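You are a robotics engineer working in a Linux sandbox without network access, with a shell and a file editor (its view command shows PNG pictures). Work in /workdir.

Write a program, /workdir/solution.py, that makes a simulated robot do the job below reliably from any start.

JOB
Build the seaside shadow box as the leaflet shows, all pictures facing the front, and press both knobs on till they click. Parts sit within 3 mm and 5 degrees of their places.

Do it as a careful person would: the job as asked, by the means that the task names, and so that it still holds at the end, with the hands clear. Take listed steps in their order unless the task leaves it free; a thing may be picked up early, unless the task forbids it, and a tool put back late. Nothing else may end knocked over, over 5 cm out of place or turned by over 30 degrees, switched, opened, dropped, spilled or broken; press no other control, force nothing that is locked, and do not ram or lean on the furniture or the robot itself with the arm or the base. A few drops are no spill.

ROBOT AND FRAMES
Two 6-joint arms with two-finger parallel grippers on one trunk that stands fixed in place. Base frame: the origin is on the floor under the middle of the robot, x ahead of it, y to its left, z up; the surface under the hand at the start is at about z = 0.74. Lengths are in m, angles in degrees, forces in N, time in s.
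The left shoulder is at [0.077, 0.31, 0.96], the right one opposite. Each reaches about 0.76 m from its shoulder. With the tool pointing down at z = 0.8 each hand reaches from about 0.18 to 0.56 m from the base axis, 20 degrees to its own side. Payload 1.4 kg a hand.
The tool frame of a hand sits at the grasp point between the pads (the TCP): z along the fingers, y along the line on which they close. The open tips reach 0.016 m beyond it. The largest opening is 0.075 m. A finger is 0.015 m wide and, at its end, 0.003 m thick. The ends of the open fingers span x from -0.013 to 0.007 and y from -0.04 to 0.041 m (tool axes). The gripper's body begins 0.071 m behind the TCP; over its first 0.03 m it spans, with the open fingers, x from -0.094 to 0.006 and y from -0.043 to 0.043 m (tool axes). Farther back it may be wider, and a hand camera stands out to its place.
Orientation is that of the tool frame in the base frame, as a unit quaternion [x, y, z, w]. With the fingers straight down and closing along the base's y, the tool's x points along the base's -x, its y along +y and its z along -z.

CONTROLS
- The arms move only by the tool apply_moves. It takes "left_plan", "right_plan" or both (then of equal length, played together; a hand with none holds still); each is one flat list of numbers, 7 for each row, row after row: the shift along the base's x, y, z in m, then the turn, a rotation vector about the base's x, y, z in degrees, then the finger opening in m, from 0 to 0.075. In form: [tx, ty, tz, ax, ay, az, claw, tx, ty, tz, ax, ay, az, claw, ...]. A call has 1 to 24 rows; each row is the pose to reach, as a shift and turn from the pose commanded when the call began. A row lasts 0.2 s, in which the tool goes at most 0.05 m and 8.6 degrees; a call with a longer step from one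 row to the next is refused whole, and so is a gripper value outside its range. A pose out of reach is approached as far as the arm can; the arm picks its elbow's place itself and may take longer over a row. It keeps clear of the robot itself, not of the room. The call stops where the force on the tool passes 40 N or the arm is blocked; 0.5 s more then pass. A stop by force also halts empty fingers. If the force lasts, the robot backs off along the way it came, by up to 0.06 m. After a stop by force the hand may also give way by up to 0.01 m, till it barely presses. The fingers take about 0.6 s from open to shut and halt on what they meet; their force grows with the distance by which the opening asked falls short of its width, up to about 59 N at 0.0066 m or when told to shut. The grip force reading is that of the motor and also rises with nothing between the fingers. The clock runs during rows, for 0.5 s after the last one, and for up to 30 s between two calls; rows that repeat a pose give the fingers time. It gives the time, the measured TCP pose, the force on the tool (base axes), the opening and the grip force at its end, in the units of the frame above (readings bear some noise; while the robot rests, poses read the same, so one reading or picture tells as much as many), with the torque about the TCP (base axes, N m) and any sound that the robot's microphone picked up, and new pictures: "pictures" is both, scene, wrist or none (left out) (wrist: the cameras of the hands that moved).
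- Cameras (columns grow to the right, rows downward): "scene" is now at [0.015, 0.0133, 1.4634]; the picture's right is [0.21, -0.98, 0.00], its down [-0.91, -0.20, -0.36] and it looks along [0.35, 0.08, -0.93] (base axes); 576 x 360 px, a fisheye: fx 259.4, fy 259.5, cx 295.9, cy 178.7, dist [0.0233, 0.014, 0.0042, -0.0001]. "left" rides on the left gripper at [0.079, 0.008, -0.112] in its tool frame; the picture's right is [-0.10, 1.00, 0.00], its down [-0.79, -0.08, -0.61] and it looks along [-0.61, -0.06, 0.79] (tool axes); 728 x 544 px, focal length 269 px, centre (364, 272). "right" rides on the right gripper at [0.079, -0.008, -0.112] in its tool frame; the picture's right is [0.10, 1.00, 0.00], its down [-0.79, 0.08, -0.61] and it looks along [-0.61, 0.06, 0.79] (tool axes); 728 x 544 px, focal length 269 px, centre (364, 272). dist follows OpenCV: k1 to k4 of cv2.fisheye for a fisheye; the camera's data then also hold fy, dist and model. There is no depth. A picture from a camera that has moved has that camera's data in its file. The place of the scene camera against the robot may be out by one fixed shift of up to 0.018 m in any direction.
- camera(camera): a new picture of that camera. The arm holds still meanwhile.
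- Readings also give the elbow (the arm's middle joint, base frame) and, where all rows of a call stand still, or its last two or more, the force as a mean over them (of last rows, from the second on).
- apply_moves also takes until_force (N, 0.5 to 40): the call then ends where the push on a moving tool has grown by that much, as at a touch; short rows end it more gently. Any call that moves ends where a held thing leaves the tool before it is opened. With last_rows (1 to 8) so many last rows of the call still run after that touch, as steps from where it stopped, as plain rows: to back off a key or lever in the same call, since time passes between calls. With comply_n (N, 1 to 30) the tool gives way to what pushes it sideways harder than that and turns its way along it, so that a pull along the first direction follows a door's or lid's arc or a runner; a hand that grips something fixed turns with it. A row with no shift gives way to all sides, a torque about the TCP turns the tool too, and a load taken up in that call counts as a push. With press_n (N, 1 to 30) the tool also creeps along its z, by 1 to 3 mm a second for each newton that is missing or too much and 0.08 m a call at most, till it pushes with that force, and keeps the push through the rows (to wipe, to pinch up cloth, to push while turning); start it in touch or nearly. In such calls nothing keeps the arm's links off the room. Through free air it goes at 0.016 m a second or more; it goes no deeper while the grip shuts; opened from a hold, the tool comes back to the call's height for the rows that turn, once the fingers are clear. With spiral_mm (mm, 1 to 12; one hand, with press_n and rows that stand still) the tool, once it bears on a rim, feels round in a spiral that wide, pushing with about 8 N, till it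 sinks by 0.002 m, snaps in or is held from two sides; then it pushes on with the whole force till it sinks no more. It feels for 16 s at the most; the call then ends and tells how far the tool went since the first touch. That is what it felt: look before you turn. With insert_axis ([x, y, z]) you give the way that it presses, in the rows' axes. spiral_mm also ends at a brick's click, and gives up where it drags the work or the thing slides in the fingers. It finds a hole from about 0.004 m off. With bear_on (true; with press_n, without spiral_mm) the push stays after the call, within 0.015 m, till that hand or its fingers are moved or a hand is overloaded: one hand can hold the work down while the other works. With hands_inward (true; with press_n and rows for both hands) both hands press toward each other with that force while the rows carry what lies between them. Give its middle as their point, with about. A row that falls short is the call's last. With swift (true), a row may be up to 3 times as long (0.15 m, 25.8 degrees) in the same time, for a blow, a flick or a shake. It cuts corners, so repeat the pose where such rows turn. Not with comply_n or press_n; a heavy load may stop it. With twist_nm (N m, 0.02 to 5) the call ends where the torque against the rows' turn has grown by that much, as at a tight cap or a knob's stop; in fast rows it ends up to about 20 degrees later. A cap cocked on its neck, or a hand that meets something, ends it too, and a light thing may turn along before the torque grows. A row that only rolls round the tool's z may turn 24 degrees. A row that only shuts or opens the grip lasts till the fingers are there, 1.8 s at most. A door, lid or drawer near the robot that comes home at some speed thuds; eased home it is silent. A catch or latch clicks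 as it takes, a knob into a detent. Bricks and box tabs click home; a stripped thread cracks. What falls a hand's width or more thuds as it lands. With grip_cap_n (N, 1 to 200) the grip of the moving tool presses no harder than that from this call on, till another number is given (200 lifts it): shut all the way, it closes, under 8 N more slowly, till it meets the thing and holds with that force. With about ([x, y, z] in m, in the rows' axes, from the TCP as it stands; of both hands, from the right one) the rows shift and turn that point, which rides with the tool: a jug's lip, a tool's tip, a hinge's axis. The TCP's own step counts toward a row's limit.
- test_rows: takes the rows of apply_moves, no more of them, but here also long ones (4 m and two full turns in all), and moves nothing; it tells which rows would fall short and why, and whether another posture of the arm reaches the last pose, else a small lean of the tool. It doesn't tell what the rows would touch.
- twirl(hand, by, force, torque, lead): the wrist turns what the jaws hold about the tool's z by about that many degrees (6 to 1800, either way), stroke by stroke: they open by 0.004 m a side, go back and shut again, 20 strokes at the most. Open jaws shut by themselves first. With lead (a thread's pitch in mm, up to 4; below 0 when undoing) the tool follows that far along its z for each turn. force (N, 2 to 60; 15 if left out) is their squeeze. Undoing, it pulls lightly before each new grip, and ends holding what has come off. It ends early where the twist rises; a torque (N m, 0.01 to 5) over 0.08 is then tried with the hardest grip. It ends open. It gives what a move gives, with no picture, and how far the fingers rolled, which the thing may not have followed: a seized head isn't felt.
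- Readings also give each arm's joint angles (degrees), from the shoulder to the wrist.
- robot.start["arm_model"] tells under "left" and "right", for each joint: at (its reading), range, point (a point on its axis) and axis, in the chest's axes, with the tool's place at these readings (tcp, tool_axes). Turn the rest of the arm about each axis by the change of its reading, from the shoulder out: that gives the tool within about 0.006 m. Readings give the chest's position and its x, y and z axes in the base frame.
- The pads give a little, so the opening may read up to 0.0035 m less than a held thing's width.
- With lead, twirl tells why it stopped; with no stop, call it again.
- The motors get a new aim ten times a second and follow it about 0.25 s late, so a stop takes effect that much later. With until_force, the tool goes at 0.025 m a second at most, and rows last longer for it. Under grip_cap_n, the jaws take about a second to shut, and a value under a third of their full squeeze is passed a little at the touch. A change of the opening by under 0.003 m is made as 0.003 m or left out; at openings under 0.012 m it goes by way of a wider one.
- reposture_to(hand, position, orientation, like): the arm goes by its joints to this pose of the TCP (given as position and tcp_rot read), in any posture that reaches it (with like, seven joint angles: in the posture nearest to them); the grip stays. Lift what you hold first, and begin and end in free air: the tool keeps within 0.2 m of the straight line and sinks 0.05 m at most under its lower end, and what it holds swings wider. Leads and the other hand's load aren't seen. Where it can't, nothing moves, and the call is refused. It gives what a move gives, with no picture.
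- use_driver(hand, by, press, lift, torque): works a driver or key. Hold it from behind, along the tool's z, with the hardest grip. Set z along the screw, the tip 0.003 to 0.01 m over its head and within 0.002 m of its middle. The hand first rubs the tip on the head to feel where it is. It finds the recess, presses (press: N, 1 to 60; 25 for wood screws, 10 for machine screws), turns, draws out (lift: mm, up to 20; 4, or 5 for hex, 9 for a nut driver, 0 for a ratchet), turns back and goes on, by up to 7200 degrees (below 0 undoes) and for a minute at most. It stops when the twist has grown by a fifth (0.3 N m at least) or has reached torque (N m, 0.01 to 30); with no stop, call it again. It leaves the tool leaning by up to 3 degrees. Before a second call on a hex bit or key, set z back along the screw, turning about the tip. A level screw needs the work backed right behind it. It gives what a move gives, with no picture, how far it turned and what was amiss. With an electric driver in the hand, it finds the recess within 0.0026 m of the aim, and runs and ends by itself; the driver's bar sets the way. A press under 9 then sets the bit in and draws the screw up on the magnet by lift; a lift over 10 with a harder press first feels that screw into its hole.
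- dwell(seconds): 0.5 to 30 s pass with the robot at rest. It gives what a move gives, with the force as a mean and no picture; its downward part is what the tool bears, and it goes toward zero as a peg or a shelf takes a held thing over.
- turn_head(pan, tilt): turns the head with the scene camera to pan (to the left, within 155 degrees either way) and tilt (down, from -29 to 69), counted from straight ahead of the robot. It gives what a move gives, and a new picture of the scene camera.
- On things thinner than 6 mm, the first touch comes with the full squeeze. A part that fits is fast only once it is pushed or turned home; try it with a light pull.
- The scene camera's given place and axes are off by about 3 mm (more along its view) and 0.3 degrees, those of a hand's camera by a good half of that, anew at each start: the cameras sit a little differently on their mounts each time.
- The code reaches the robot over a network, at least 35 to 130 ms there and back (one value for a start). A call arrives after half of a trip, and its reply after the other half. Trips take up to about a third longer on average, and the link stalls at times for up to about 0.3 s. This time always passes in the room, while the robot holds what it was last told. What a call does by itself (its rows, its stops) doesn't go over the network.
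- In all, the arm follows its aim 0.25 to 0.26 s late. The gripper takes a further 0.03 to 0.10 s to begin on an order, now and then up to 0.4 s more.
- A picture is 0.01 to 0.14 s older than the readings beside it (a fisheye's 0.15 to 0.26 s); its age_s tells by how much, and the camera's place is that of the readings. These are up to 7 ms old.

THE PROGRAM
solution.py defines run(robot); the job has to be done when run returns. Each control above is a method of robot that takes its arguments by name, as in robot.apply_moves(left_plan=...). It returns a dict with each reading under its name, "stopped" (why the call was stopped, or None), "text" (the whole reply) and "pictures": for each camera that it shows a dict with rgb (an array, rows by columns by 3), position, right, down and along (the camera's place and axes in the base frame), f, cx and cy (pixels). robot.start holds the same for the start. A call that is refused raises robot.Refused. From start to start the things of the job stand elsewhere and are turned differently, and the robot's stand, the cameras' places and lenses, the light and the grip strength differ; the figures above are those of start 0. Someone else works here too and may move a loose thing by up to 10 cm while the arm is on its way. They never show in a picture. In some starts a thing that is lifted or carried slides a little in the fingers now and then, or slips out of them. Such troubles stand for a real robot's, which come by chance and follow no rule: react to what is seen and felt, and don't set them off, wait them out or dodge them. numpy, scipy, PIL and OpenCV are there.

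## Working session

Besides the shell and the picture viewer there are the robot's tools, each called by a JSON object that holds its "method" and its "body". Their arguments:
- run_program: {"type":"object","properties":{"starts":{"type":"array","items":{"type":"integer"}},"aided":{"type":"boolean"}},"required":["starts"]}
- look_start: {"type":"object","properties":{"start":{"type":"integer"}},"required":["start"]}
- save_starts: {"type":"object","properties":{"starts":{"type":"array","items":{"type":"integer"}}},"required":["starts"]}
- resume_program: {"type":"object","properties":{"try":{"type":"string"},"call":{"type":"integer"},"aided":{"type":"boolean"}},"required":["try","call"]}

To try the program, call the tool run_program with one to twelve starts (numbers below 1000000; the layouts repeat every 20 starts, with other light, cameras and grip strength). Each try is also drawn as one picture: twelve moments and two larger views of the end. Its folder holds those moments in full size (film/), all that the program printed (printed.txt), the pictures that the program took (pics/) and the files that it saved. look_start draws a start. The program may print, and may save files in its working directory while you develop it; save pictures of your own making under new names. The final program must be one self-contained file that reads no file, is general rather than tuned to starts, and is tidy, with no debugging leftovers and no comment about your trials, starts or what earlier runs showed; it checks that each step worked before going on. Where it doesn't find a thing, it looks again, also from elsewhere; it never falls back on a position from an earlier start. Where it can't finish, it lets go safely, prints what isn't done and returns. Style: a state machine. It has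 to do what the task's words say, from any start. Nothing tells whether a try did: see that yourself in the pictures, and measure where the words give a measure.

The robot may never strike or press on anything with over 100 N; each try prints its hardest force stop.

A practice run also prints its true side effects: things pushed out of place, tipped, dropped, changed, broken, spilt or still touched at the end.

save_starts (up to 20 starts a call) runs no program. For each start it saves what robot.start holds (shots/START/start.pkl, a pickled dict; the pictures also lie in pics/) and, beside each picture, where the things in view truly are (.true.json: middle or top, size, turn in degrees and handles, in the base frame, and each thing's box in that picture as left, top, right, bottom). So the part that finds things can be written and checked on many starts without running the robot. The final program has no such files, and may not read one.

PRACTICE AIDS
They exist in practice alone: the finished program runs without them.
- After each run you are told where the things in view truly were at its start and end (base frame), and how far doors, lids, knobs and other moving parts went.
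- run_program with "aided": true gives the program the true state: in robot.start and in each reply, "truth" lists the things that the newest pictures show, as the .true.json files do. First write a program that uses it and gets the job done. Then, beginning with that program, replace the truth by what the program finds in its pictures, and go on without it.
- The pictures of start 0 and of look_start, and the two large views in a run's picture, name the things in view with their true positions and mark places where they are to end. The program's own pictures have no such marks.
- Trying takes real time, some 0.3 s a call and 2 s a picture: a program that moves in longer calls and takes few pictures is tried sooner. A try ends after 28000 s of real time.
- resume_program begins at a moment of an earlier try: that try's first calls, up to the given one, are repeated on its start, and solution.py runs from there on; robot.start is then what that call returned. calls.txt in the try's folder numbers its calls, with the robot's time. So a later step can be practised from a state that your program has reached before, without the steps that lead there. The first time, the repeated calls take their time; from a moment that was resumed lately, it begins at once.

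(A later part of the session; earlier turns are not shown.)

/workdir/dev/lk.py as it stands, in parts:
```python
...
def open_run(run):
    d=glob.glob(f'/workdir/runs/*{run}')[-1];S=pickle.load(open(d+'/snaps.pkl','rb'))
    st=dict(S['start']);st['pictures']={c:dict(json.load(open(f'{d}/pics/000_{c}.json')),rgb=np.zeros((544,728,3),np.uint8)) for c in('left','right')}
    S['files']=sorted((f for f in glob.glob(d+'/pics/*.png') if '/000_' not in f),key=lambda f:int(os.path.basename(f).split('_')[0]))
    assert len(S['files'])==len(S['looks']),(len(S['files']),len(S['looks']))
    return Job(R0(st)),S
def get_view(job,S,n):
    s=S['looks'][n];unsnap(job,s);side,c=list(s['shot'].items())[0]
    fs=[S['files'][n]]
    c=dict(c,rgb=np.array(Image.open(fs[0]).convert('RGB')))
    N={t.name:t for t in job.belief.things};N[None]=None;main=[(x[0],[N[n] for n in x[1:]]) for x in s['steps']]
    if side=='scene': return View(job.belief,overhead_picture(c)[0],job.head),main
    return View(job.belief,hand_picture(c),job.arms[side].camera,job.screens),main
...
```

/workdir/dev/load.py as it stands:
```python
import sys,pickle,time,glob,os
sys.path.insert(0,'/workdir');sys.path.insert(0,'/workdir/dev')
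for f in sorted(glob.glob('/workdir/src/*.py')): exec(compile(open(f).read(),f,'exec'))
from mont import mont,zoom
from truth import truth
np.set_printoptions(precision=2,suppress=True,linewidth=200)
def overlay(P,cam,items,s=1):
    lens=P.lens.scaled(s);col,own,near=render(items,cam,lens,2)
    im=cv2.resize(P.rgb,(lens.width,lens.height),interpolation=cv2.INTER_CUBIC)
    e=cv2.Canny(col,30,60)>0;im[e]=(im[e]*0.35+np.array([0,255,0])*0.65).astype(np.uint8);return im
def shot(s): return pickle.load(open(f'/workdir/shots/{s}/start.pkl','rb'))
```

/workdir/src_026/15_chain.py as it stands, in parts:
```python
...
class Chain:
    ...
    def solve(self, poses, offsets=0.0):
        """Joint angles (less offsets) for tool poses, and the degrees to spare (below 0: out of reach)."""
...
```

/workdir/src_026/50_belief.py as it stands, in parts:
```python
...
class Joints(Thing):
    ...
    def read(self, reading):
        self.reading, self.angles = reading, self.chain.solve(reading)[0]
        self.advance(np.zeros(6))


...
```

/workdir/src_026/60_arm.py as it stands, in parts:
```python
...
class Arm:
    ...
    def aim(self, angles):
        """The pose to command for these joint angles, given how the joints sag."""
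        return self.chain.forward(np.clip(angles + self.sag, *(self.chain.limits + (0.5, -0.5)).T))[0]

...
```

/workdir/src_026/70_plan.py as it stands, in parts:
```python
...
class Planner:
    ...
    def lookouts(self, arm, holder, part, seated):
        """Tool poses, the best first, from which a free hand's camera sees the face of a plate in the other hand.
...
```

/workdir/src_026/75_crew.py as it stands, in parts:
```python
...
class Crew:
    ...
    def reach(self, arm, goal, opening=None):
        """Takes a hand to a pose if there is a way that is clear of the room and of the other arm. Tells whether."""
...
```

View /workdir/v/a.png

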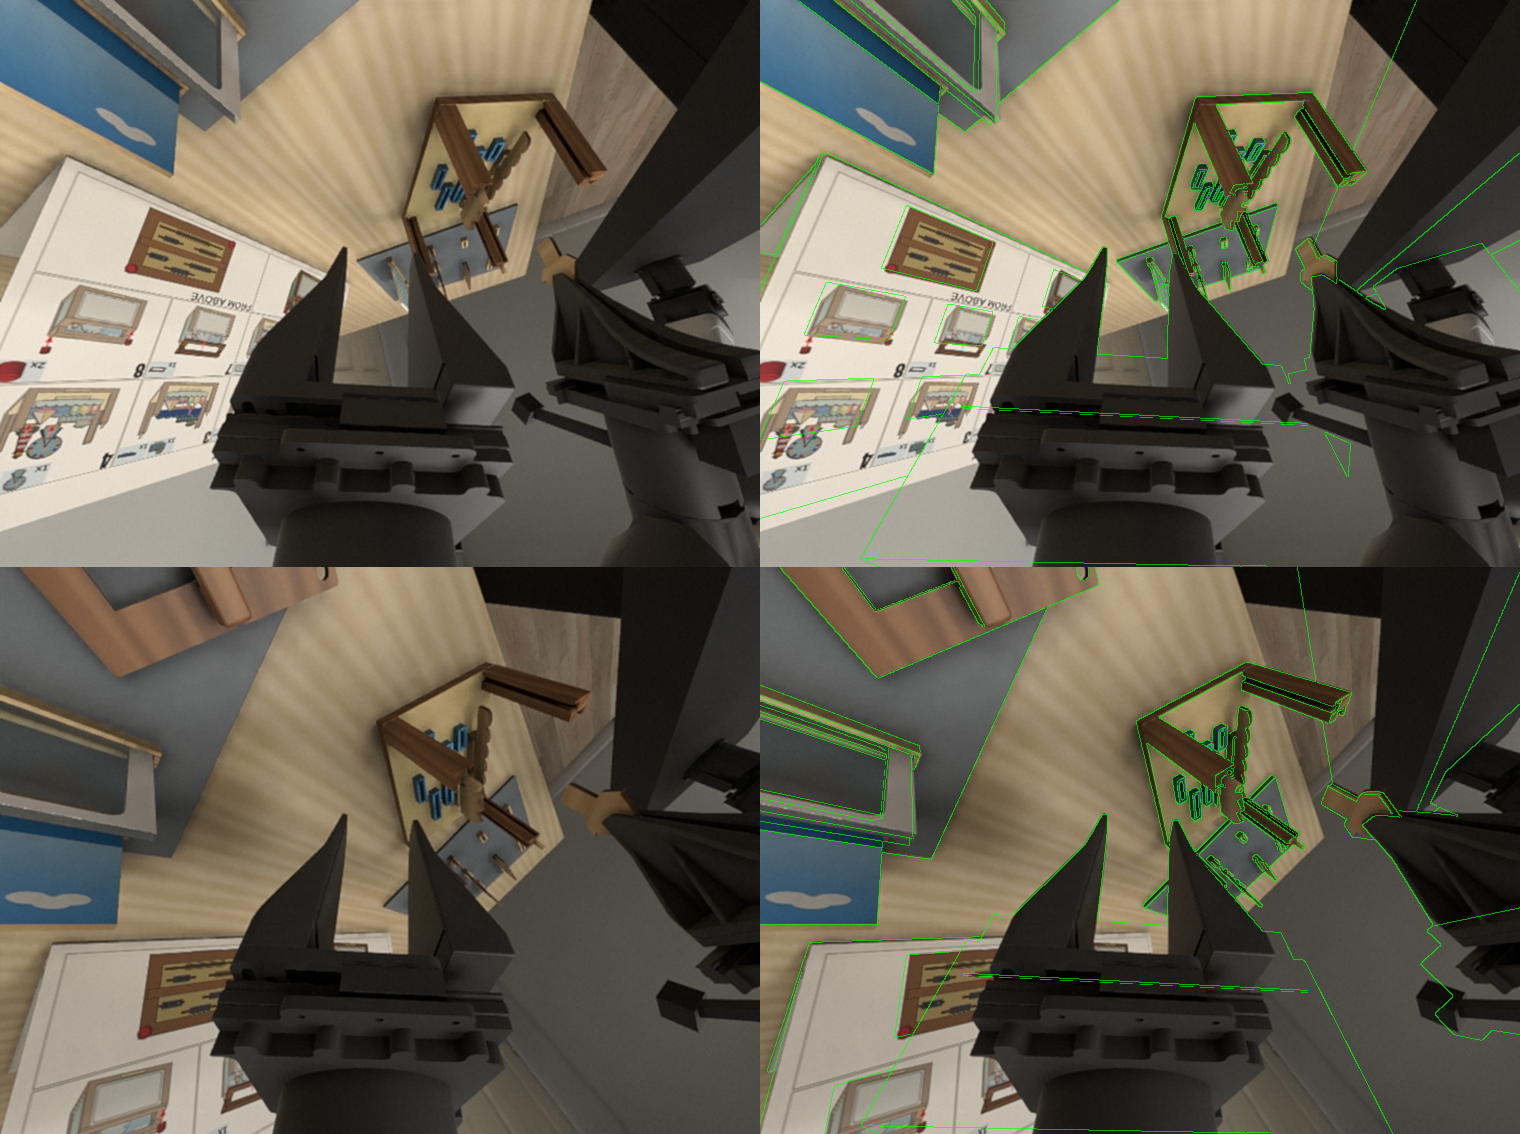

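```bash
cd /workdir && n=$(grep -n "STATE review top" runs/026_start19/log.txt | head -1 | cut -d: -f1); sed -n "$n,+130p" runs/026_start19/log.txt | grep -v "settle\|reach" | cut -c1-200 | head -120
```

```text
 620 1838 STATE review top frame 
 625 1854   look#146R box  500:0.87:0.96 d2.7 (-0.1 -2.7 0.8)(-0.6 0.1 0.0) err(1 -4 0) y-0.6 t0/0 
 625 1854     lean surf (-0.0 -0.0 -0.0)(-0.3 -0.0 0.0) err(0 -4 -0) y-0.6 t0/0
 625 1855     lean beach huts (-0.0 -0.0 0.0)(-0.1 -0.0 0.3) err(1 -4 -0) y-0.3 t0/0
 625 1855     lean boat (-0.0 -0.1 -0.0)(-0.3 0.0 -0.0) err(1 -4 0) y-0.6 t0/0
 625 1856     lean wave (0.0 0.0 -0.0)(0.3 -0.0 0.2) err(1 -3 0) y-0.4 t0/0
 625 1856     lean pier (-0.0 0.0 0.0)(0.1 0.0 0.2) err(1 -4 -0) y-0.4 t0/0
 625 1856     lean lighthouse (-0.0 0.0 0.0)(0.1 -0.0 0.1) err(0 -4 -0) y-0.5 t0/0
 625 1857     lean big wheel (-0.0 -0.1 0.0)(-0.2 -0.0 -0.0) err(1 -4 -0) y-0.6 t0/0
 625 1857 STATE pick top frame x-12 lean-15 yaw180
 628 1866   look#147R panel board  500:0.95:0.97 d2.3 (2.4 -1.1 -1.4)(-0.4 -0.3 -0.0) err(0 -3 -0) y0.1 t0/0 
 628 1867     spot top frame 500:0.92 d0.6 (0.2 0.1 0.0)(0.0 0.0 -0.2) err(-0 -4 -1) y-0.4 t4/4 => 
 629 1869   glide (0.6 -0.1 -0.1)(0.0 -0.1 -0.0) w38.3 F(-0.1 -0.8 1.2) T(0.03 0.04 0.01)
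 630 1870   look#148R panel board  500:0.74:0.89 d1.1 (-0.7 -0.1 -0.5)(-0.1 -0.0 0.1) err(0 -3 -0) y0.1 t0/0 
 630 1870     spot top frame 500:0.92 d0.9 (-0.2 0.1 0.0)(0.0 0.0 -0.0) err(-1 -4 -1) y-0.4 t4/4 => 
 632 1874   jaws 13.2 (-0.1 -0.1 0.7)(-0.2 -0.1 0.0) F(0.2 0.5 1.1) T(-0.03 0.01 -0.02)
 633 1877   glide (0.3 0.1 0.8)(0.0 -0.0 0.0) w13.2 F(-1.0 0.3 -2.8) T(0.00 0.01 -0.03)
 633 1877 STATE carry top frame 
 636 1891   look#149R box  500:0.84:0.89 d3.1 (-0.8 -0.9 1.9)(-0.2 0.2 0.2) err(1 -4 0) y-0.6 t0/0 
 637 1893   look#150R box  500:0.83:0.90 d0.3 (0.0 0.0 0.0)(0.0 0.0 -0.0) err(1 -4 0) y-0.6 t0/0 
 637 1893     spot top frame 500:0.86 d7.4 (0.4 -0.0 0.3)(-0.2 0.1 -0.0) err(0 -4 -1) y0.0 t1/1 => (-2.5 -2.3 30.4)(-0.8 1.0 -0.3)
 637 1893 STATE insert top frame in hand (0.6 0.0 -0.5)(0.3 0.3 -0.0) eyes 1
 639 1897   glide (1.4 0.3 1.7)(-0.2 -0.2 -0.1) w13.2 F(2.2 3.3 -0.6) T(-0.05 -0.01 -0.03)
 640 1899   look#151R box  500:0.80:0.87 d1.0 (0.2 1.9 0.3)(0.0 0.1 -0.3) err(1 -4 0) y-0.6 t0/0 
 640 1899     spot top frame 500:0.79 d0.7 (0.0 0.0 -0.0)(0.0 0.0 0.0) err(1 -4 -1) y-0.2 t0/0 => (-1.0 0.7 19.0)(0.3 0.4 0.4)
 642 1903    down (-0.5 1.1 11.2)(-0.1 0.3 0.2) F(1.9 0.4 -0.2) T(-0.05 0.06 -0.01)
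 643 1913    push (2, 0.6) (-1.1 1.6 0.5)(0.4 0.6 -0.0) F(0.6 0.8 0.5) T(0.06 -0.08 0.01)
 644 1915    down (0.5 1.5 0.3)(0.2 0.2 0.1) F(4.8 4.1 3.2) T(-0.09 0.26 0.04)
 645 1919    push (3, 0.0) (-0.3 0.6 -0.2)(0.2 0.2 -0.0) F(-0.3 -0.0 3.1) T(-0.23 0.09 -0.01)
 646 1922    relax (-0.1 0.9 0.5)(0.2 0.2 -0.0) F(4.1 4.5 1.1) T(-0.08 0.04 0.00)
 646 1922   lowered (0, 0) h0.5
 647 1924   look#152R box  500:0.85:0.88 d2.4 (0.1 -0.3 0.2)(-0.0 -0.0 -0.0) err(1 -4 0) y-0.7 t0/0 
 647 1924     spot top frame 500:0.87 d2.6 (0.0 0.0 0.0)(0.0 -0.1 -0.0) err(1 -4 -2) y-0.6 t0/0 => (-0.1 -0.3 -0.2)(0.2 0.2 0.1)
 647 1924 STATE release top frame 
 648 1926   jaws 38.3 (-0.2 0.8 -0.3)(0.0 -0.0 0.1) F(1.3 1.5 0.4) T(-0.04 0.00 0.01)
 649 1928   glide (-0.9 -0.1 -1.5)(0.1 0.1 -0.1) w38.3 F(-1.2 -1.5 0.3) T(-0.03 -0.01 0.01)
 649 1928 STATE inspect top frame 
 650 1930   look#153R box  500:0.87:0.91 d2.3 (0.1 -0.3 0.1)(-0.0 -0.0 0.1) err(1 -4 0) y-0.7 t0/0 
 650 1930     spot top frame 500:0.85 d2.5 (-0.0 -0.2 -0.5)(0.2 0.2 0.1) err(1 -4 -1) y-0.6 t0/0 => (-0.0 -0.1 -0.5)(0.2 0.2 0.1)
 650 1930 STATE make_way front knob 
 650 1931 STATE drag front knob box (0.410 0.051) -120 -> (0.384 0.011) -90
 655 1955   look#154L box  500:0.66:0.86 d3.6 (-1.4 2.1 -0.1)(0.2 0.2 -0.1) err(1 -4 0) y-0.7 t0/0 
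 656 1957   glide (0.1 -0.3 0.6)(0.1 0.3 -0.2) w32.0 F(-2.3 2.5 1.0) T(0.00 0.04 0.02)
 657 1959   look#155L box  500:0.79:0.85 d1.4 (-0.3 -0.2 -0.0)(0.0 0.1 0.0) err(1 -4 0) y-0.7 t0/0 
 660 1964   jaws 13.2 (-0.1 -0.4 0.0)(0.1 0.1 0.0) F(-1.9 1.7 1.0) T(-0.13 -0.07 -0.01)
 661 1969   glide (-0.6 1.3 -3.2)(0.2 0.7 -0.6) w13.2 F(-1.7 3.6 0.2) T(0.10 -0.17 -0.22)
 662 1973   glide (0.8 5.0 -3.9)(1.0 0.5 -1.0) w13.2 F(-3.6 6.7 -0.1) T(-0.12 -0.12 -0.17)
 663 1977   glide (2.0 9.5 -5.3)(2.2 0.2 -1.5) w13.2 F(-4.3 5.2 1.3) T(-0.15 -0.12 -0.03)
 664 1981   glide (3.7 7.4 -5.7)(1.6 -0.7 -0.7) w13.2 F(0.1 0.4 4.7) T(-0.42 -0.07 0.01)
 665 1986   glide (4.4 7.2 -5.5)(1.6 -0.7 -0.9) w13.2 F(-1.6 1.1 4.9) T(-0.31 -0.12 0.08)
 666 1990   glide (3.7 7.5 -5.5)(1.6 -0.7 -0.7) w13.2 F(-1.2 1.0 4.7) T(-0.35 -0.10 0.03)
 667 1995   glide (4.7 11.3 -6.0)(2.5 -0.2 -1.4) w13.2 F(-2.4 4.5 1.9) T(-0.15 -0.07 -0.03)
 668 2001   glide (6.7 12.1 -7.3)(2.9 -0.9 -1.4) w13.2 F(-4.6 5.5 2.0) T(-0.22 -0.15 -0.03)
 669 2006   glide (8.3 13.4 -8.3)(3.0 -1.5 -1.1) w13.2 F(-4.9 6.0 0.9) T(-0.11 -0.12 0.01)
 670 2011    relax  F(-4.8 3.8 -2.0) T(0.02 0.02 0.04)
 670 2011   towed (-16.7 -24.2 8.5)(-3.5 2.1 1.6)
 671 2013   jaws 32.3 (-3.6 2.5 0.5)(-0.7 -0.7 0.2) F(0.0 -0.2 -0.1) T(-0.01 0.06 0.03)
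 672 2014   glide (-0.2 -0.4 -1.0)(-0.2 0.2 -0.1) w32.3 F(-0.1 0.8 -0.8) T(-0.04 -0.01 -0.02)
 673 2016   look#156L box  500:0.59:0.68 d11.8 (4.7 5.6 2.2)(-0.1 0.2 -0.0) err(1 -3 -1) y-0.5 t0/0 BAD:wave 131:0.13,big wheel 284:0.16
 673 2016 STATE arrange front knob 
 673 2018 STATE pick front knob x0 lean-15 yaw180
 676 2029   look#157R panel board  500:0.98:0.98 d4.1 (1.9 -0.9 -1.4)(-0.4 -0.7 0.1) err(-0 -3 -0) y0.1 t0/0 
 676 2029     spot front knob 144:1.00 d0.6 (-0.2 0.5 0.0)(-0.0 -0.0 -0.0) err(-1 -4 -0) y56.0 t0/0 => 
 677 2031   glide (-0.7 0.6 -1.5)(-0.1 0.1 -0.0) w42.2 F(-0.8 -0.1 1.1) T(0.03 0.01 -0.04)
 678 2032   look#158R panel board  500:0.91:0.91 d1.6 (0.0 -0.1 -0.2)(0.0 -0.1 0.0) err(-0 -3 -1) y0.1 t0/0 
 678 2032     spot front knob 160:1.00 d0.7 (-0.2 0.0 0.1)(-0.0 -0.0 -0.0) err(-1 -4 -0) y56.0 t0/0 => 
 680 2035   jaws 16.2 (0.3 0.2 0.5)(0.1 0.1 -0.0) F(-2.4 0.4 1.0) T(0.01 0.02 0.00)
 681 2038   glide (0.5 0.3 1.1)(0.1 0.1 0.0) w16.2 F(-0.2 -0.1 -1.6) T(-0.01 -0.01 -0.03)
 681 2038 STATE carry front knob 
 686 2067   look#159R box  500:0.84:0.74 d3.4 (-1.4 -0.9 2.8)(-0.4 0.6 -0.0) err(1 -3 -1) y-0.5 t0/0 BAD:lighthouse 421:0.15,big wheel 500:0.28
 687 2068   look#160R box  500:0.86:0.75 d0.3 (0.0 -0.1 0.1)(-0.0 0.0 0.0) err(1 -3 -1) y-0.5 t0/0 BAD:lighthouse 422:0.15,big wheel 500:0.27
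 687 2069     spot front knob 92:0.93 d4.7 (4.0 0.2 -4.3)(0.7 0.3 -0.5) err(2 -0 -6) y55.2 t1/1 => (3.3 0.7 19.0)(-0.5 0.8 -0.4)
 687 2069 STATE insert front knob in hand (-2.2 0.0 5.5)(-0.4 0.1 0.5) eyes 1
 689 2073   glide (-0.4 -0.6 0.2)(0.1 0.1 -0.3) w16.2 F(0.2 0.4 1.7) T(-0.01 -0.02 -0.06)
 690 2074   look#161R box  500:0.86:0.74 d0.9 (0.6 0.2 -0.2)(-0.2 -0.1 -0.1) err(1 -3 -1) y-0.5 t0/0 BAD:lighthouse 486:0.12,big wheel 500:0.23
 690 2074     spot front knob 92:0.93 d0.6 (-0.1 -0.0 -0.1)(-0.1 0.6 -0.4) err(2 -0 -5) y55.5 t1/1 => (0.2 0.5 15.2)(-0.4 0.5 0.0)
 691 2077    down (-0.1 0.7 6.1)(-0.4 -0.0 0.5) F(2.3 4.0 -0.3) T(-0.02 -0.01 -0.03)
 692 2088    push (2, 0.6) (-2.8 1.5 5.0)(0.1 0.6 0.2) F(0.3 0.9 3.2) T(0.07 -0.02 -0.01)
 693 2100    push (2, 1.3) (-2.6 1.7 5.0)(0.2 0.5 0.1) F(-0.6 -0.8 4.0) T(0.05 0.01 -0.01)
 694 2112    push (3, 2.0) (-2.7 1.4 4.8)(0.0 0.5 0.2) F(-0.3 -0.6 4.7) T(0.03 -0.02 0.00)
 695 2125    push (4, 2.4) (-2.8 1.2 4.7)(0.1 0.6 0.2) F(0.0 0.5 6.1) T(0.05 -0.04 0.01)
 696 2129    relax (-3.0 1.4 5.5)(0.2 0.5 0.2) F(-0.2 -1.1 -0.9) T(0.00 -0.05 -0.02)
 696 2129   lowered (0, 0) h5.5
 697 2130   look#162R box  500:0.85:0.75 d1.9 (-0.6 -0.9 0.2)(-0.1 -0.0 0.0) err(0 -2 -1) y-0.6 t0/0 BAD:lighthouse 500:0.09,big wheel 500:0.24
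 697 2130     spot front knob 90:0.96 d1.1 (-0.4 -0.1 0.2)(-0.6 0.3 -0.0) err(2 -1 -6) y55.6 t1/2 => (-3.7 -0.7 5.1)(-0.5 0.9 0.2)
 698 2132   glide (0.8 -0.2 2.6)(-0.1 -0.1 0.1) w16.2 F(0.3 -0.4 -1.0) T(0.02 -0.04 0.03)
 702 2138   look#163R box  500:0.88:0.75 d1.2 (0.4 0.5 0.5)(0.0 0.0 -0.1) err(0 -3 -1) y-0.6 t0/0 BAD:lighthouse 461:0.11,big wheel 500:0.26
 702 2138     spot front knob 94:0.93 d0.5 (-0.0 -0.0 0.0)(-0.0 0.1 -0.4) err(2 -0 -6) y55.1 t0/2 => (0.2 0.3 15.0)(-0.1 0.3 -0.3)
 703 2140    down (1.2 0.4 9.1)(-0.2 -0.1 -0.1) F(-0.2 0.3 0.0) T(-0.07 0.00 -0.03)
 704 2151    push (2, 0.6) (-3.3 0.9 5.1)(0.1 0.9 0.2) F(1.5 3.0 4.3) T(0.03 0.01 -0.01)
 705 2162    push (2, 0.6) (-3.0 1.9 5.3)(0.1 0.6 0.2) F(1.7 2.8 5.8) T(-0.01 0.02 0.02)
 706 2173    push (2, 1.3) (-1.8 1.0 5.3)(0.1 0.5 0.1) F(1.6 2.6 5.2) T(0.02 0.02 0.01)
 707 2184    push (3, 2.0) (-1.9 0.4 5.1)(0.2 0.5 0.1) F(-1.1 -1.1 4.6) T(0.00 0.04 0.03)
 708 2196    push (4, 2.4) (-2.0 0.9 5.0)(0.1 0.4 0.1) F(-1.1 -1.5 5.0) T(0.07 0.01 0.00)
 709 2199    relax (-1.6 0.9 5.8)(0.3 0.2 0.0) F(-0.2 0.0 0.2) T(0.01 -0.05 -0.03)
 709 2199   lowered (0, 0) h5.8
 710 2200   look#164R box  500:0.84:0.74 d2.0 (-0.8 -0.6 -0.0)(-0.1 0.1 0.0) err(-1 -3 -1) y-0.7 t0/0 BAD:lighthouse 500:0.08,big wheel 500:0.24
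 710 2200     spot front knob 92:0.96 d1.0 (-0.2 -0.1 0.2)(-0.3 -0.3 -0.1) err(1 -0 -5) y55.4 t0/3 => (-2.0 -0.6 5.1)(-0.2 -0.0 0.1)
 710 2200 STATE press front knob 
 711 2206    push (3,) (-2.6 -0.3 4.8)(-0.2 0.1 0.1) F(-0.8 -1.0 4.2) T(0.02 -0.04 0.02)
 712 2210    push (8,) (-2.8 -0.1 4.1)(-0.3 0.3 0.2) F(0.1 -0.3 9.4) T(0.10 -0.02 0.04)
 713 2214    push (13,) (-3.4 0.2 3.4)(-0.3 0.4 0.2) F(-0.5 -0.9 13.6) T(0.20 -0.12 0.01)
 714 2218    push (18,) (-4.0 0.1 2.7)(-0.2 0.8 0.3) F(-0.2 -0.7 18.3) T(0.18 -0.12 -0.02)
 715 2223    push (22,) (-5.1 0.3 1.9)(-0.4 1.0 0.3) F(-0.8 -1.5 21.8) T(0.28 -0.16 0.01)
 716 2227    push (26,) (-6.8 0.5 -0.6)(-0.4 1.2 0.3) F(-0.6 -1.1 25.7) T(0.32 -0.19 0.02)
 717 2236    push (1,) (-2.4 0.6 5.2)(-0.0 -0.1 0.1) F(-1.9 -2.9 0.2) T(0.01 0.00 -0.06)
 718 2239    relax (-2.8 0.8 5.6)(0.0 0.0 0.2) F(-2.1 -1.7 -0.8) T(-0.01 -0.03 0.02)
```

```bash
cd /workdir && cat > /tmp/t1.py <<'EOF'
import sys
__name__='x'
exec(open('/workdir/dev/lk.py').read())
np.set_printoptions(precision=1,suppress=True,linewidth=200)
job,S=open_run('026_start37')
v,main=get_view(job,S,34)
for f,a in main: getattr(job,f)(v,*a)
arm=job.arms['right'];print(arm.chain.limits.T, arm.sag)
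def drive(path,**k):
    print(np.array(path)); raise SystemExit
arm.drive=drive
fit=job.fitting
for g in job.plan.lookouts(arm,fit.arm,fit.part,fit.aim(0)):
    print(g[:3,3]*1000,arm.solve(g))
posts=job.plan.lookouts(arm,fit.arm,fit.part,fit.aim(0))
for g in posts:
    if g[0,3]<0.3: print('try',g[:3,3]*1000,job.reach(arm,g))
EOF
python3 /tmp/t1.py; sed -n 124,130p runs/026_start37/calls.txt | cut -c1-300
```

```text
[[-148.  -88.    2.  -88.    2. -118.]
 [ 173.  118.  175.   88.  178.  118.]] [ 0.   0.  -0.1  0.1  0.1  0. ]
[ 415.2 -215.6  874.6] (array([  6. ,  46.3,  69.9,  80.4,  62.7, -40.3]), np.float64(7.5733244731703735))
[ 435.6 -243.   923.9] (array([  1.1,  27.6,  84.7,  67.2,  58.3, -60.5]), np.float64(20.834499031809173))
[ 434.9 -242.9  925.3] (array([  1.5,  27.5,  84.2,  67.8,  59.4, -60.2]), np.float64(20.208505509733726))
[ 173.2 -122.   964.2] (array([ 80.1, -32.7, 137.5,  52.8, 131. ,  57.9]), np.float64(35.18602308424977))
[ 478.1 -229.6 1024.4] (array([  2.6,  23. ,  69.5,  76.9,  55.8, -93.8]), np.float64(11.098861919771707))
[ 492.1 -253.7  985.9] (array([  -4.1,   31.9,   66.5,   80.6,   46.5, -101. ]), np.float64(7.406210775899524))
[ 111.9 -138.4  993.8] (array([103.6, -29.1, 127.8,  81.3, 136.3,  89.7]), np.float64(6.710732872266874))
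[ 140.  -130.9 1029.4] (array([ 82.6, -28.6, 116.9,  77.6, 123.2,  64.7]), np.float64(10.431813130071077))
[ 175.1 -143.2 1055.3] (array([ 49.8, -35.5, 115.5,  72.6,  98. ,  60.8]), np.float64(15.4309528534327))
try [ 173.2 -122.   964.2] False
try [ 111.9 -138.4  993.8] False
try [ 140.  -130.9 1029.4] False
[[  1.1  27.2  83.2  69.   58.3 -60.5]
 [  1.1  26.8  81.8  70.9  58.3 -60.5]
 [  1.   26.3  80.5  72.7  58.3 -60.6]
 [  1.   25.7  79.3  74.4  58.3 -60.6]
 [  0.9  25.1  78.3  76.2  58.3 -60.7]
 [  0.9  24.3  77.4  77.9  58.3 -60.8]
 [  0.8  23.5  76.6  79.6  58.3 -60.9]
 [  0.7  22.5  75.9  81.3  58.3 -61. ]
 [  0.6  21.5  75.3  83.   58.3 -61.1]
 [  0.4  20.4  74.8  84.7  58.3 -61.3]
 [  0.3  19.2  74.4  86.4  58.3 -61.5]
 [  0.1  17.9  74.   87.   58.3 -61.7]
 [ -0.1  16.6  73.7  87.   58.3 -61.9]
 [ -0.3  15.1  73.5  87.   58.3 -62.2]
 [ -0.6  13.6  73.3  87.   58.3 -62.5]
 [ -0.9  12.1  73.1  87.   58.3 -62.8]
 [ -1.2  10.5  73.   87.   58.3 -63.2]
 [ -1.2  10.5  73.   87.   58.3 -63.2]
 [  0.6   8.   74.5  87.   59.7 -58.3]
 [  2.4   5.6  76.   87.   61.2 -53.5]
 [  4.1   3.1  77.5  87.   62.7 -48.6]
 [  5.9   0.7  79.   87.   64.2 -43.8]
 [  7.7  -1.8  80.6  87.   65.7 -38.9]
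 [  9.4  -4.3  82.1  87.   67.2 -34. ]
 [ 11.2  -6.7  83.6  87.   68.6 -29.2]
 [ 13.   -9.2  85.1  87.   70.1 -24.3]
 [ 14.8 -11.6  86.6  87.   71.6 -19.5]
 [ 16.5 -14.1  88.2  87.   73.1 -14.6]
 [ 18.3 -16.6  89.7  87.   74.6  -9.8]
 [ 20.1 -19.   91.2  87.   76.1  -4.9]
 [ 21.8 -21.5  92.7  87.   77.5  -0. ]
 [ 23.6 -23.9  94.2  87.   79.    4.8]
 [ 25.4 -26.4  95.8  87.   80.5   9.7]
 [ 27.2 -28.9  97.3  87.   82.   14.5]
 [ 28.9 -31.3  98.8  87.   83.5  19.4]
 [ 30.7 -33.8 100.3  87.   85.   24.2]
 [ 32.5 -36.2 101.8  87.   86.4  29.1]
 [ 34.3 -38.7 103.4  87.   87.9  33.9]
 [ 36.  -41.1 104.9  87.   89.4  38.8]
 [ 37.8 -43.6 106.4  87.   90.9  43.7]
 [ 39.6 -46.1 107.9  87.   92.4  48.5]
 [ 41.3 -48.5 109.4  87.   93.9  53.4]
 [ 41.3 -48.5 109.4  87.   93.9  53.4]
 [ 45.1 -45.9 110.4  87.   95.7  56.7]
 [ 47.  -43.4 111.2  84.4  96.6  58.3]
 [ 48.1 -41.2 111.8  81.7  97.2  59.3]
 [ 48.7 -39.3 112.3  79.4  97.5  59.9]
 [ 49.2 -37.7 112.8  77.4  97.7  60.3]
 [ 49.5 -36.6 113.3  75.8  97.9  60.5]
 [ 49.7 -35.8 113.9  74.4  97.9  60.7]
 [ 49.8 -35.4 114.6  73.3  98.   60.8]
 [ 49.8 -35.5 115.5  72.6  98.   60.8]]
124 266.3 s camera
125 273.4 s apply_moves
126 278.6 s apply_moves
127 280.6 s apply_moves
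128 282.1 s dwell
129 283.5 s apply_moves
130 284.9 s apply_moves
```

```bash
cd /workdir && wc -l src/*.py && cat build.sh && cat src/00_head.py src/10_geometry.py src/15_chain.py
```

```text
     9 src/00_head.py
    90 src/10_geometry.py
    68 src/15_chain.py
   167 src/20_render.py
   204 src/30_track.py
   267 src/40_parts.py
   137 src/50_belief.py
   200 src/55_view.py
   282 src/60_arm.py
   177 src/65_kit.py
   338 src/70_plan.py
    78 src/72_fitting.py
   272 src/75_crew.py
   364 src/80_job.py
  2653 total
#!/bin/bash
# usage: build.sh [extra dev files]
cd /workdir; cat src/*.py "$@" > solution.py; python3 -m py_compile solution.py && wc -l solution.py
"""Builds the seaside shadow box with two soft arms, guided by the hand cameras."""
import contextlib
import itertools
import operator

import cv2
import numpy as np
from scipy.spatial.transform import Rotation

# ---------------------------------------------------------------------------
# Poses (4 x 4 matrices; lengths in m, angles in degrees unless said otherwise)
# ---------------------------------------------------------------------------
MM = 0.001
by_first = operator.itemgetter(0)


def rotation(vector):
    """Rotation matrix of a rotation vector in radians."""
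    return cv2.Rodrigues(np.asarray(vector, float))[0]


def rotation_vector(matrix):
    """Rotation vector, in radians, of a rotation matrix."""
    return Rotation.from_matrix(matrix[:3, :3]).as_rotvec()


def pose(position=(0, 0, 0), matrix=None):
    result = np.eye(4)
    result[:3, 3] = position
    if matrix is not None:
        result[:3, :3] = matrix
    return result


def shift(x=0.0, y=0.0, z=0.0):
    return pose((x, y, z))


def turn(axis, degrees):
    return pose(matrix=rotation(np.radians(degrees) * np.eye(3)["xyz".index(axis)]))


def inverse(T):
    return pose(-T[:3, :3].T @ T[:3, 3], T[:3, :3].T)


def apply(T, points):
    return np.asarray(points, float) @ T[:3, :3].T + T[:3, 3]


def nudge(step):
    """The pose of a small step: three shifts, then a rotation vector in radians."""
    return pose(step[:3], rotation(step[3:]))


def step_of(T):
    return np.r_[T[:3, 3], rotation_vector(T)]


def cross_matrix(v):
    return np.array([[0, -v[2], v[1]], [v[2], 0, -v[0]], [-v[1], v[0], 0.0]])


def adjoint(T):
    """Carries a small step from the frame T into the frame that T is given in."""
    result = np.zeros((6, 6))
    result[:3, :3] = result[3:, 3:] = T[:3, :3]
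    result[:3, 3:] = cross_matrix(T[:3, 3]) @ T[:3, :3]
    return result


def heading(T):
    return np.degrees(np.arctan2(T[1, 0], T[0, 0]))


def tilt(T):
    return np.degrees(np.arccos(np.clip(T[2, 2], -1, 1)))


def wrap(degrees, period=360):
    return (degrees + period / 2) % period - period / 2


def blend(A, B, share):
    """The pose that share of the way from A to B."""
    arc = rotation_vector(B[:3, :3] @ A[:3, :3].T)
    return pose(A[:3, 3] + share * (B[:3, 3] - A[:3, 3]), rotation(share * arc) @ A[:3, :3])


def gap(A, B):
    """Distance (m) and angle (degrees) between two poses."""
    return (np.linalg.norm(A[:3, 3] - B[:3, 3]),
            np.degrees(np.linalg.norm(rotation_vector(A[:3, :3].T @ B[:3, :3]))))


def within(A, B, distance, degrees):
    return np.less(gap(A, B), (distance, degrees)).all()


# ---------------------------------------------------------------------------
# Arm kinematics
# ---------------------------------------------------------------------------
JOINTS = [0, 1, 3, 4, 5, 6]


def spins(axis, radians):
    """Rotation matrices about one axis, one for each angle."""
    K = cross_matrix(axis)
    radians = np.asarray(radians)[..., None, None]
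    return np.eye(3) + np.sin(radians) * K + (1 - np.cos(radians)) * (K @ K)


def swing(axis, a, b):
    """The angle about the axis, in radians, that takes direction a toward direction b."""
    return np.arctan2(np.cross(a, b) @ axis, (a * b).sum(-1) - (a @ axis) * (b @ axis))


class Chain:
    """One arm: a swivel, three parallel hinges, and a wrist whose two axes meet."""

    def __init__(self, start, side):
        model, chest = start["arm_model"][side], pose(start["chest position"], np.array(start["chest axes"]).T)
        self.rest, self.limits = np.array(model["at"])[JOINTS], np.array(model["range"])[JOINTS]
        self.points = apply(chest, model["point"])[JOINTS]
        self.axes = np.array(model["axis"])[JOINTS] @ chest[:3, :3].T
        self.axes /= np.linalg.norm(self.axes, axis=1)[:, None]
        self.tool = chest @ pose(model["tcp"], Rotation.from_matrix(np.array(model["tool_axes"]).T).as_matrix())
        self.wrist = self.points[5] + self.axes[5] * ((self.points[4] - self.points[5]) @ self.axes[5])

    def forward(self, angles):
        """The tool's pose, each joint's place, and the tool's step (own frame) for a radian of each joint."""
        T, places, axes = np.eye(4), [], []
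        for point, axis, angle in zip(self.points, self.axes, np.radians(angles - self.rest)):
            places.append(apply(T, point))
            axes.append(T[:3, :3] @ axis)
            R = rotation(axis * angle)
            T = T @ pose(point - R @ point, R)
        T, places, axes = T @ self.tool, np.array(places), np.array(axes)
        return T, places, np.vstack([(np.cross(axes, T[:3, 3] - places) @ T[:3, :3]).T, (axes @ T[:3, :3]).T])

    def solve(self, poses, offsets=0.0):
        """Joint angles (less offsets) for tool poses, and the degrees to spare (below 0: out of reach)."""
        poses = np.asarray(poses)
        swivel, hinge, _, _, bend, roll = self.axes
        base, shoulder, elbow, knuckle = self.points[:4]
        wrist = poses[..., :3, :3] @ apply(inverse(self.tool), self.wrist) + poses[..., :3, 3] - base
        first = swing(swivel, self.wrist - base, wrist)
        back = spins(swivel, -first)
        rest = back @ poses[..., :3, :3] @ self.tool[:3, :3].T
        pointing = rest @ roll
        a, b = hinge @ roll, hinge @ np.cross(bend, roll)
        fifth = np.sign(b) * (np.arcsin(np.clip(pointing @ hinge, -1, 1)) - np.arcsin(a))
        pitch = swing(hinge, spins(bend, fifth) @ roll, pointing)
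        sixth = swing(roll, bend, spins(bend, -fifth) @ spins(hinge, -pitch) @ rest @ bend)
        span = (back @ wrist[..., None])[..., 0] + base - spins(hinge, pitch) @ (self.wrist - knuckle) - shoulder
        upper, fore = elbow - shoulder, knuckle - elbow
        sizes = np.linalg.norm(upper), np.linalg.norm(fore)
        cosine = ((span ** 2).sum(-1) - sizes[0] ** 2 - sizes[1] ** 2) / (2 * sizes[0] * sizes[1])
        third = np.arccos(np.clip(cosine, -1, 1)) - swing(hinge, upper, fore)
        second = swing(hinge, upper + spins(hinge, third) @ fore, span)
        angles = np.stack([first, second, third, pitch - second - third, fifth, sixth], -1)
        middle = self.limits.mean(1)
        angles = middle + wrap(self.rest + np.degrees(angles) - offsets - middle)
        spare = np.minimum(angles - self.limits[:, 0], self.limits[:, 1] - angles).min(-1)
        return angles, np.minimum(spare, (0.97 - cosine) * 100)
```

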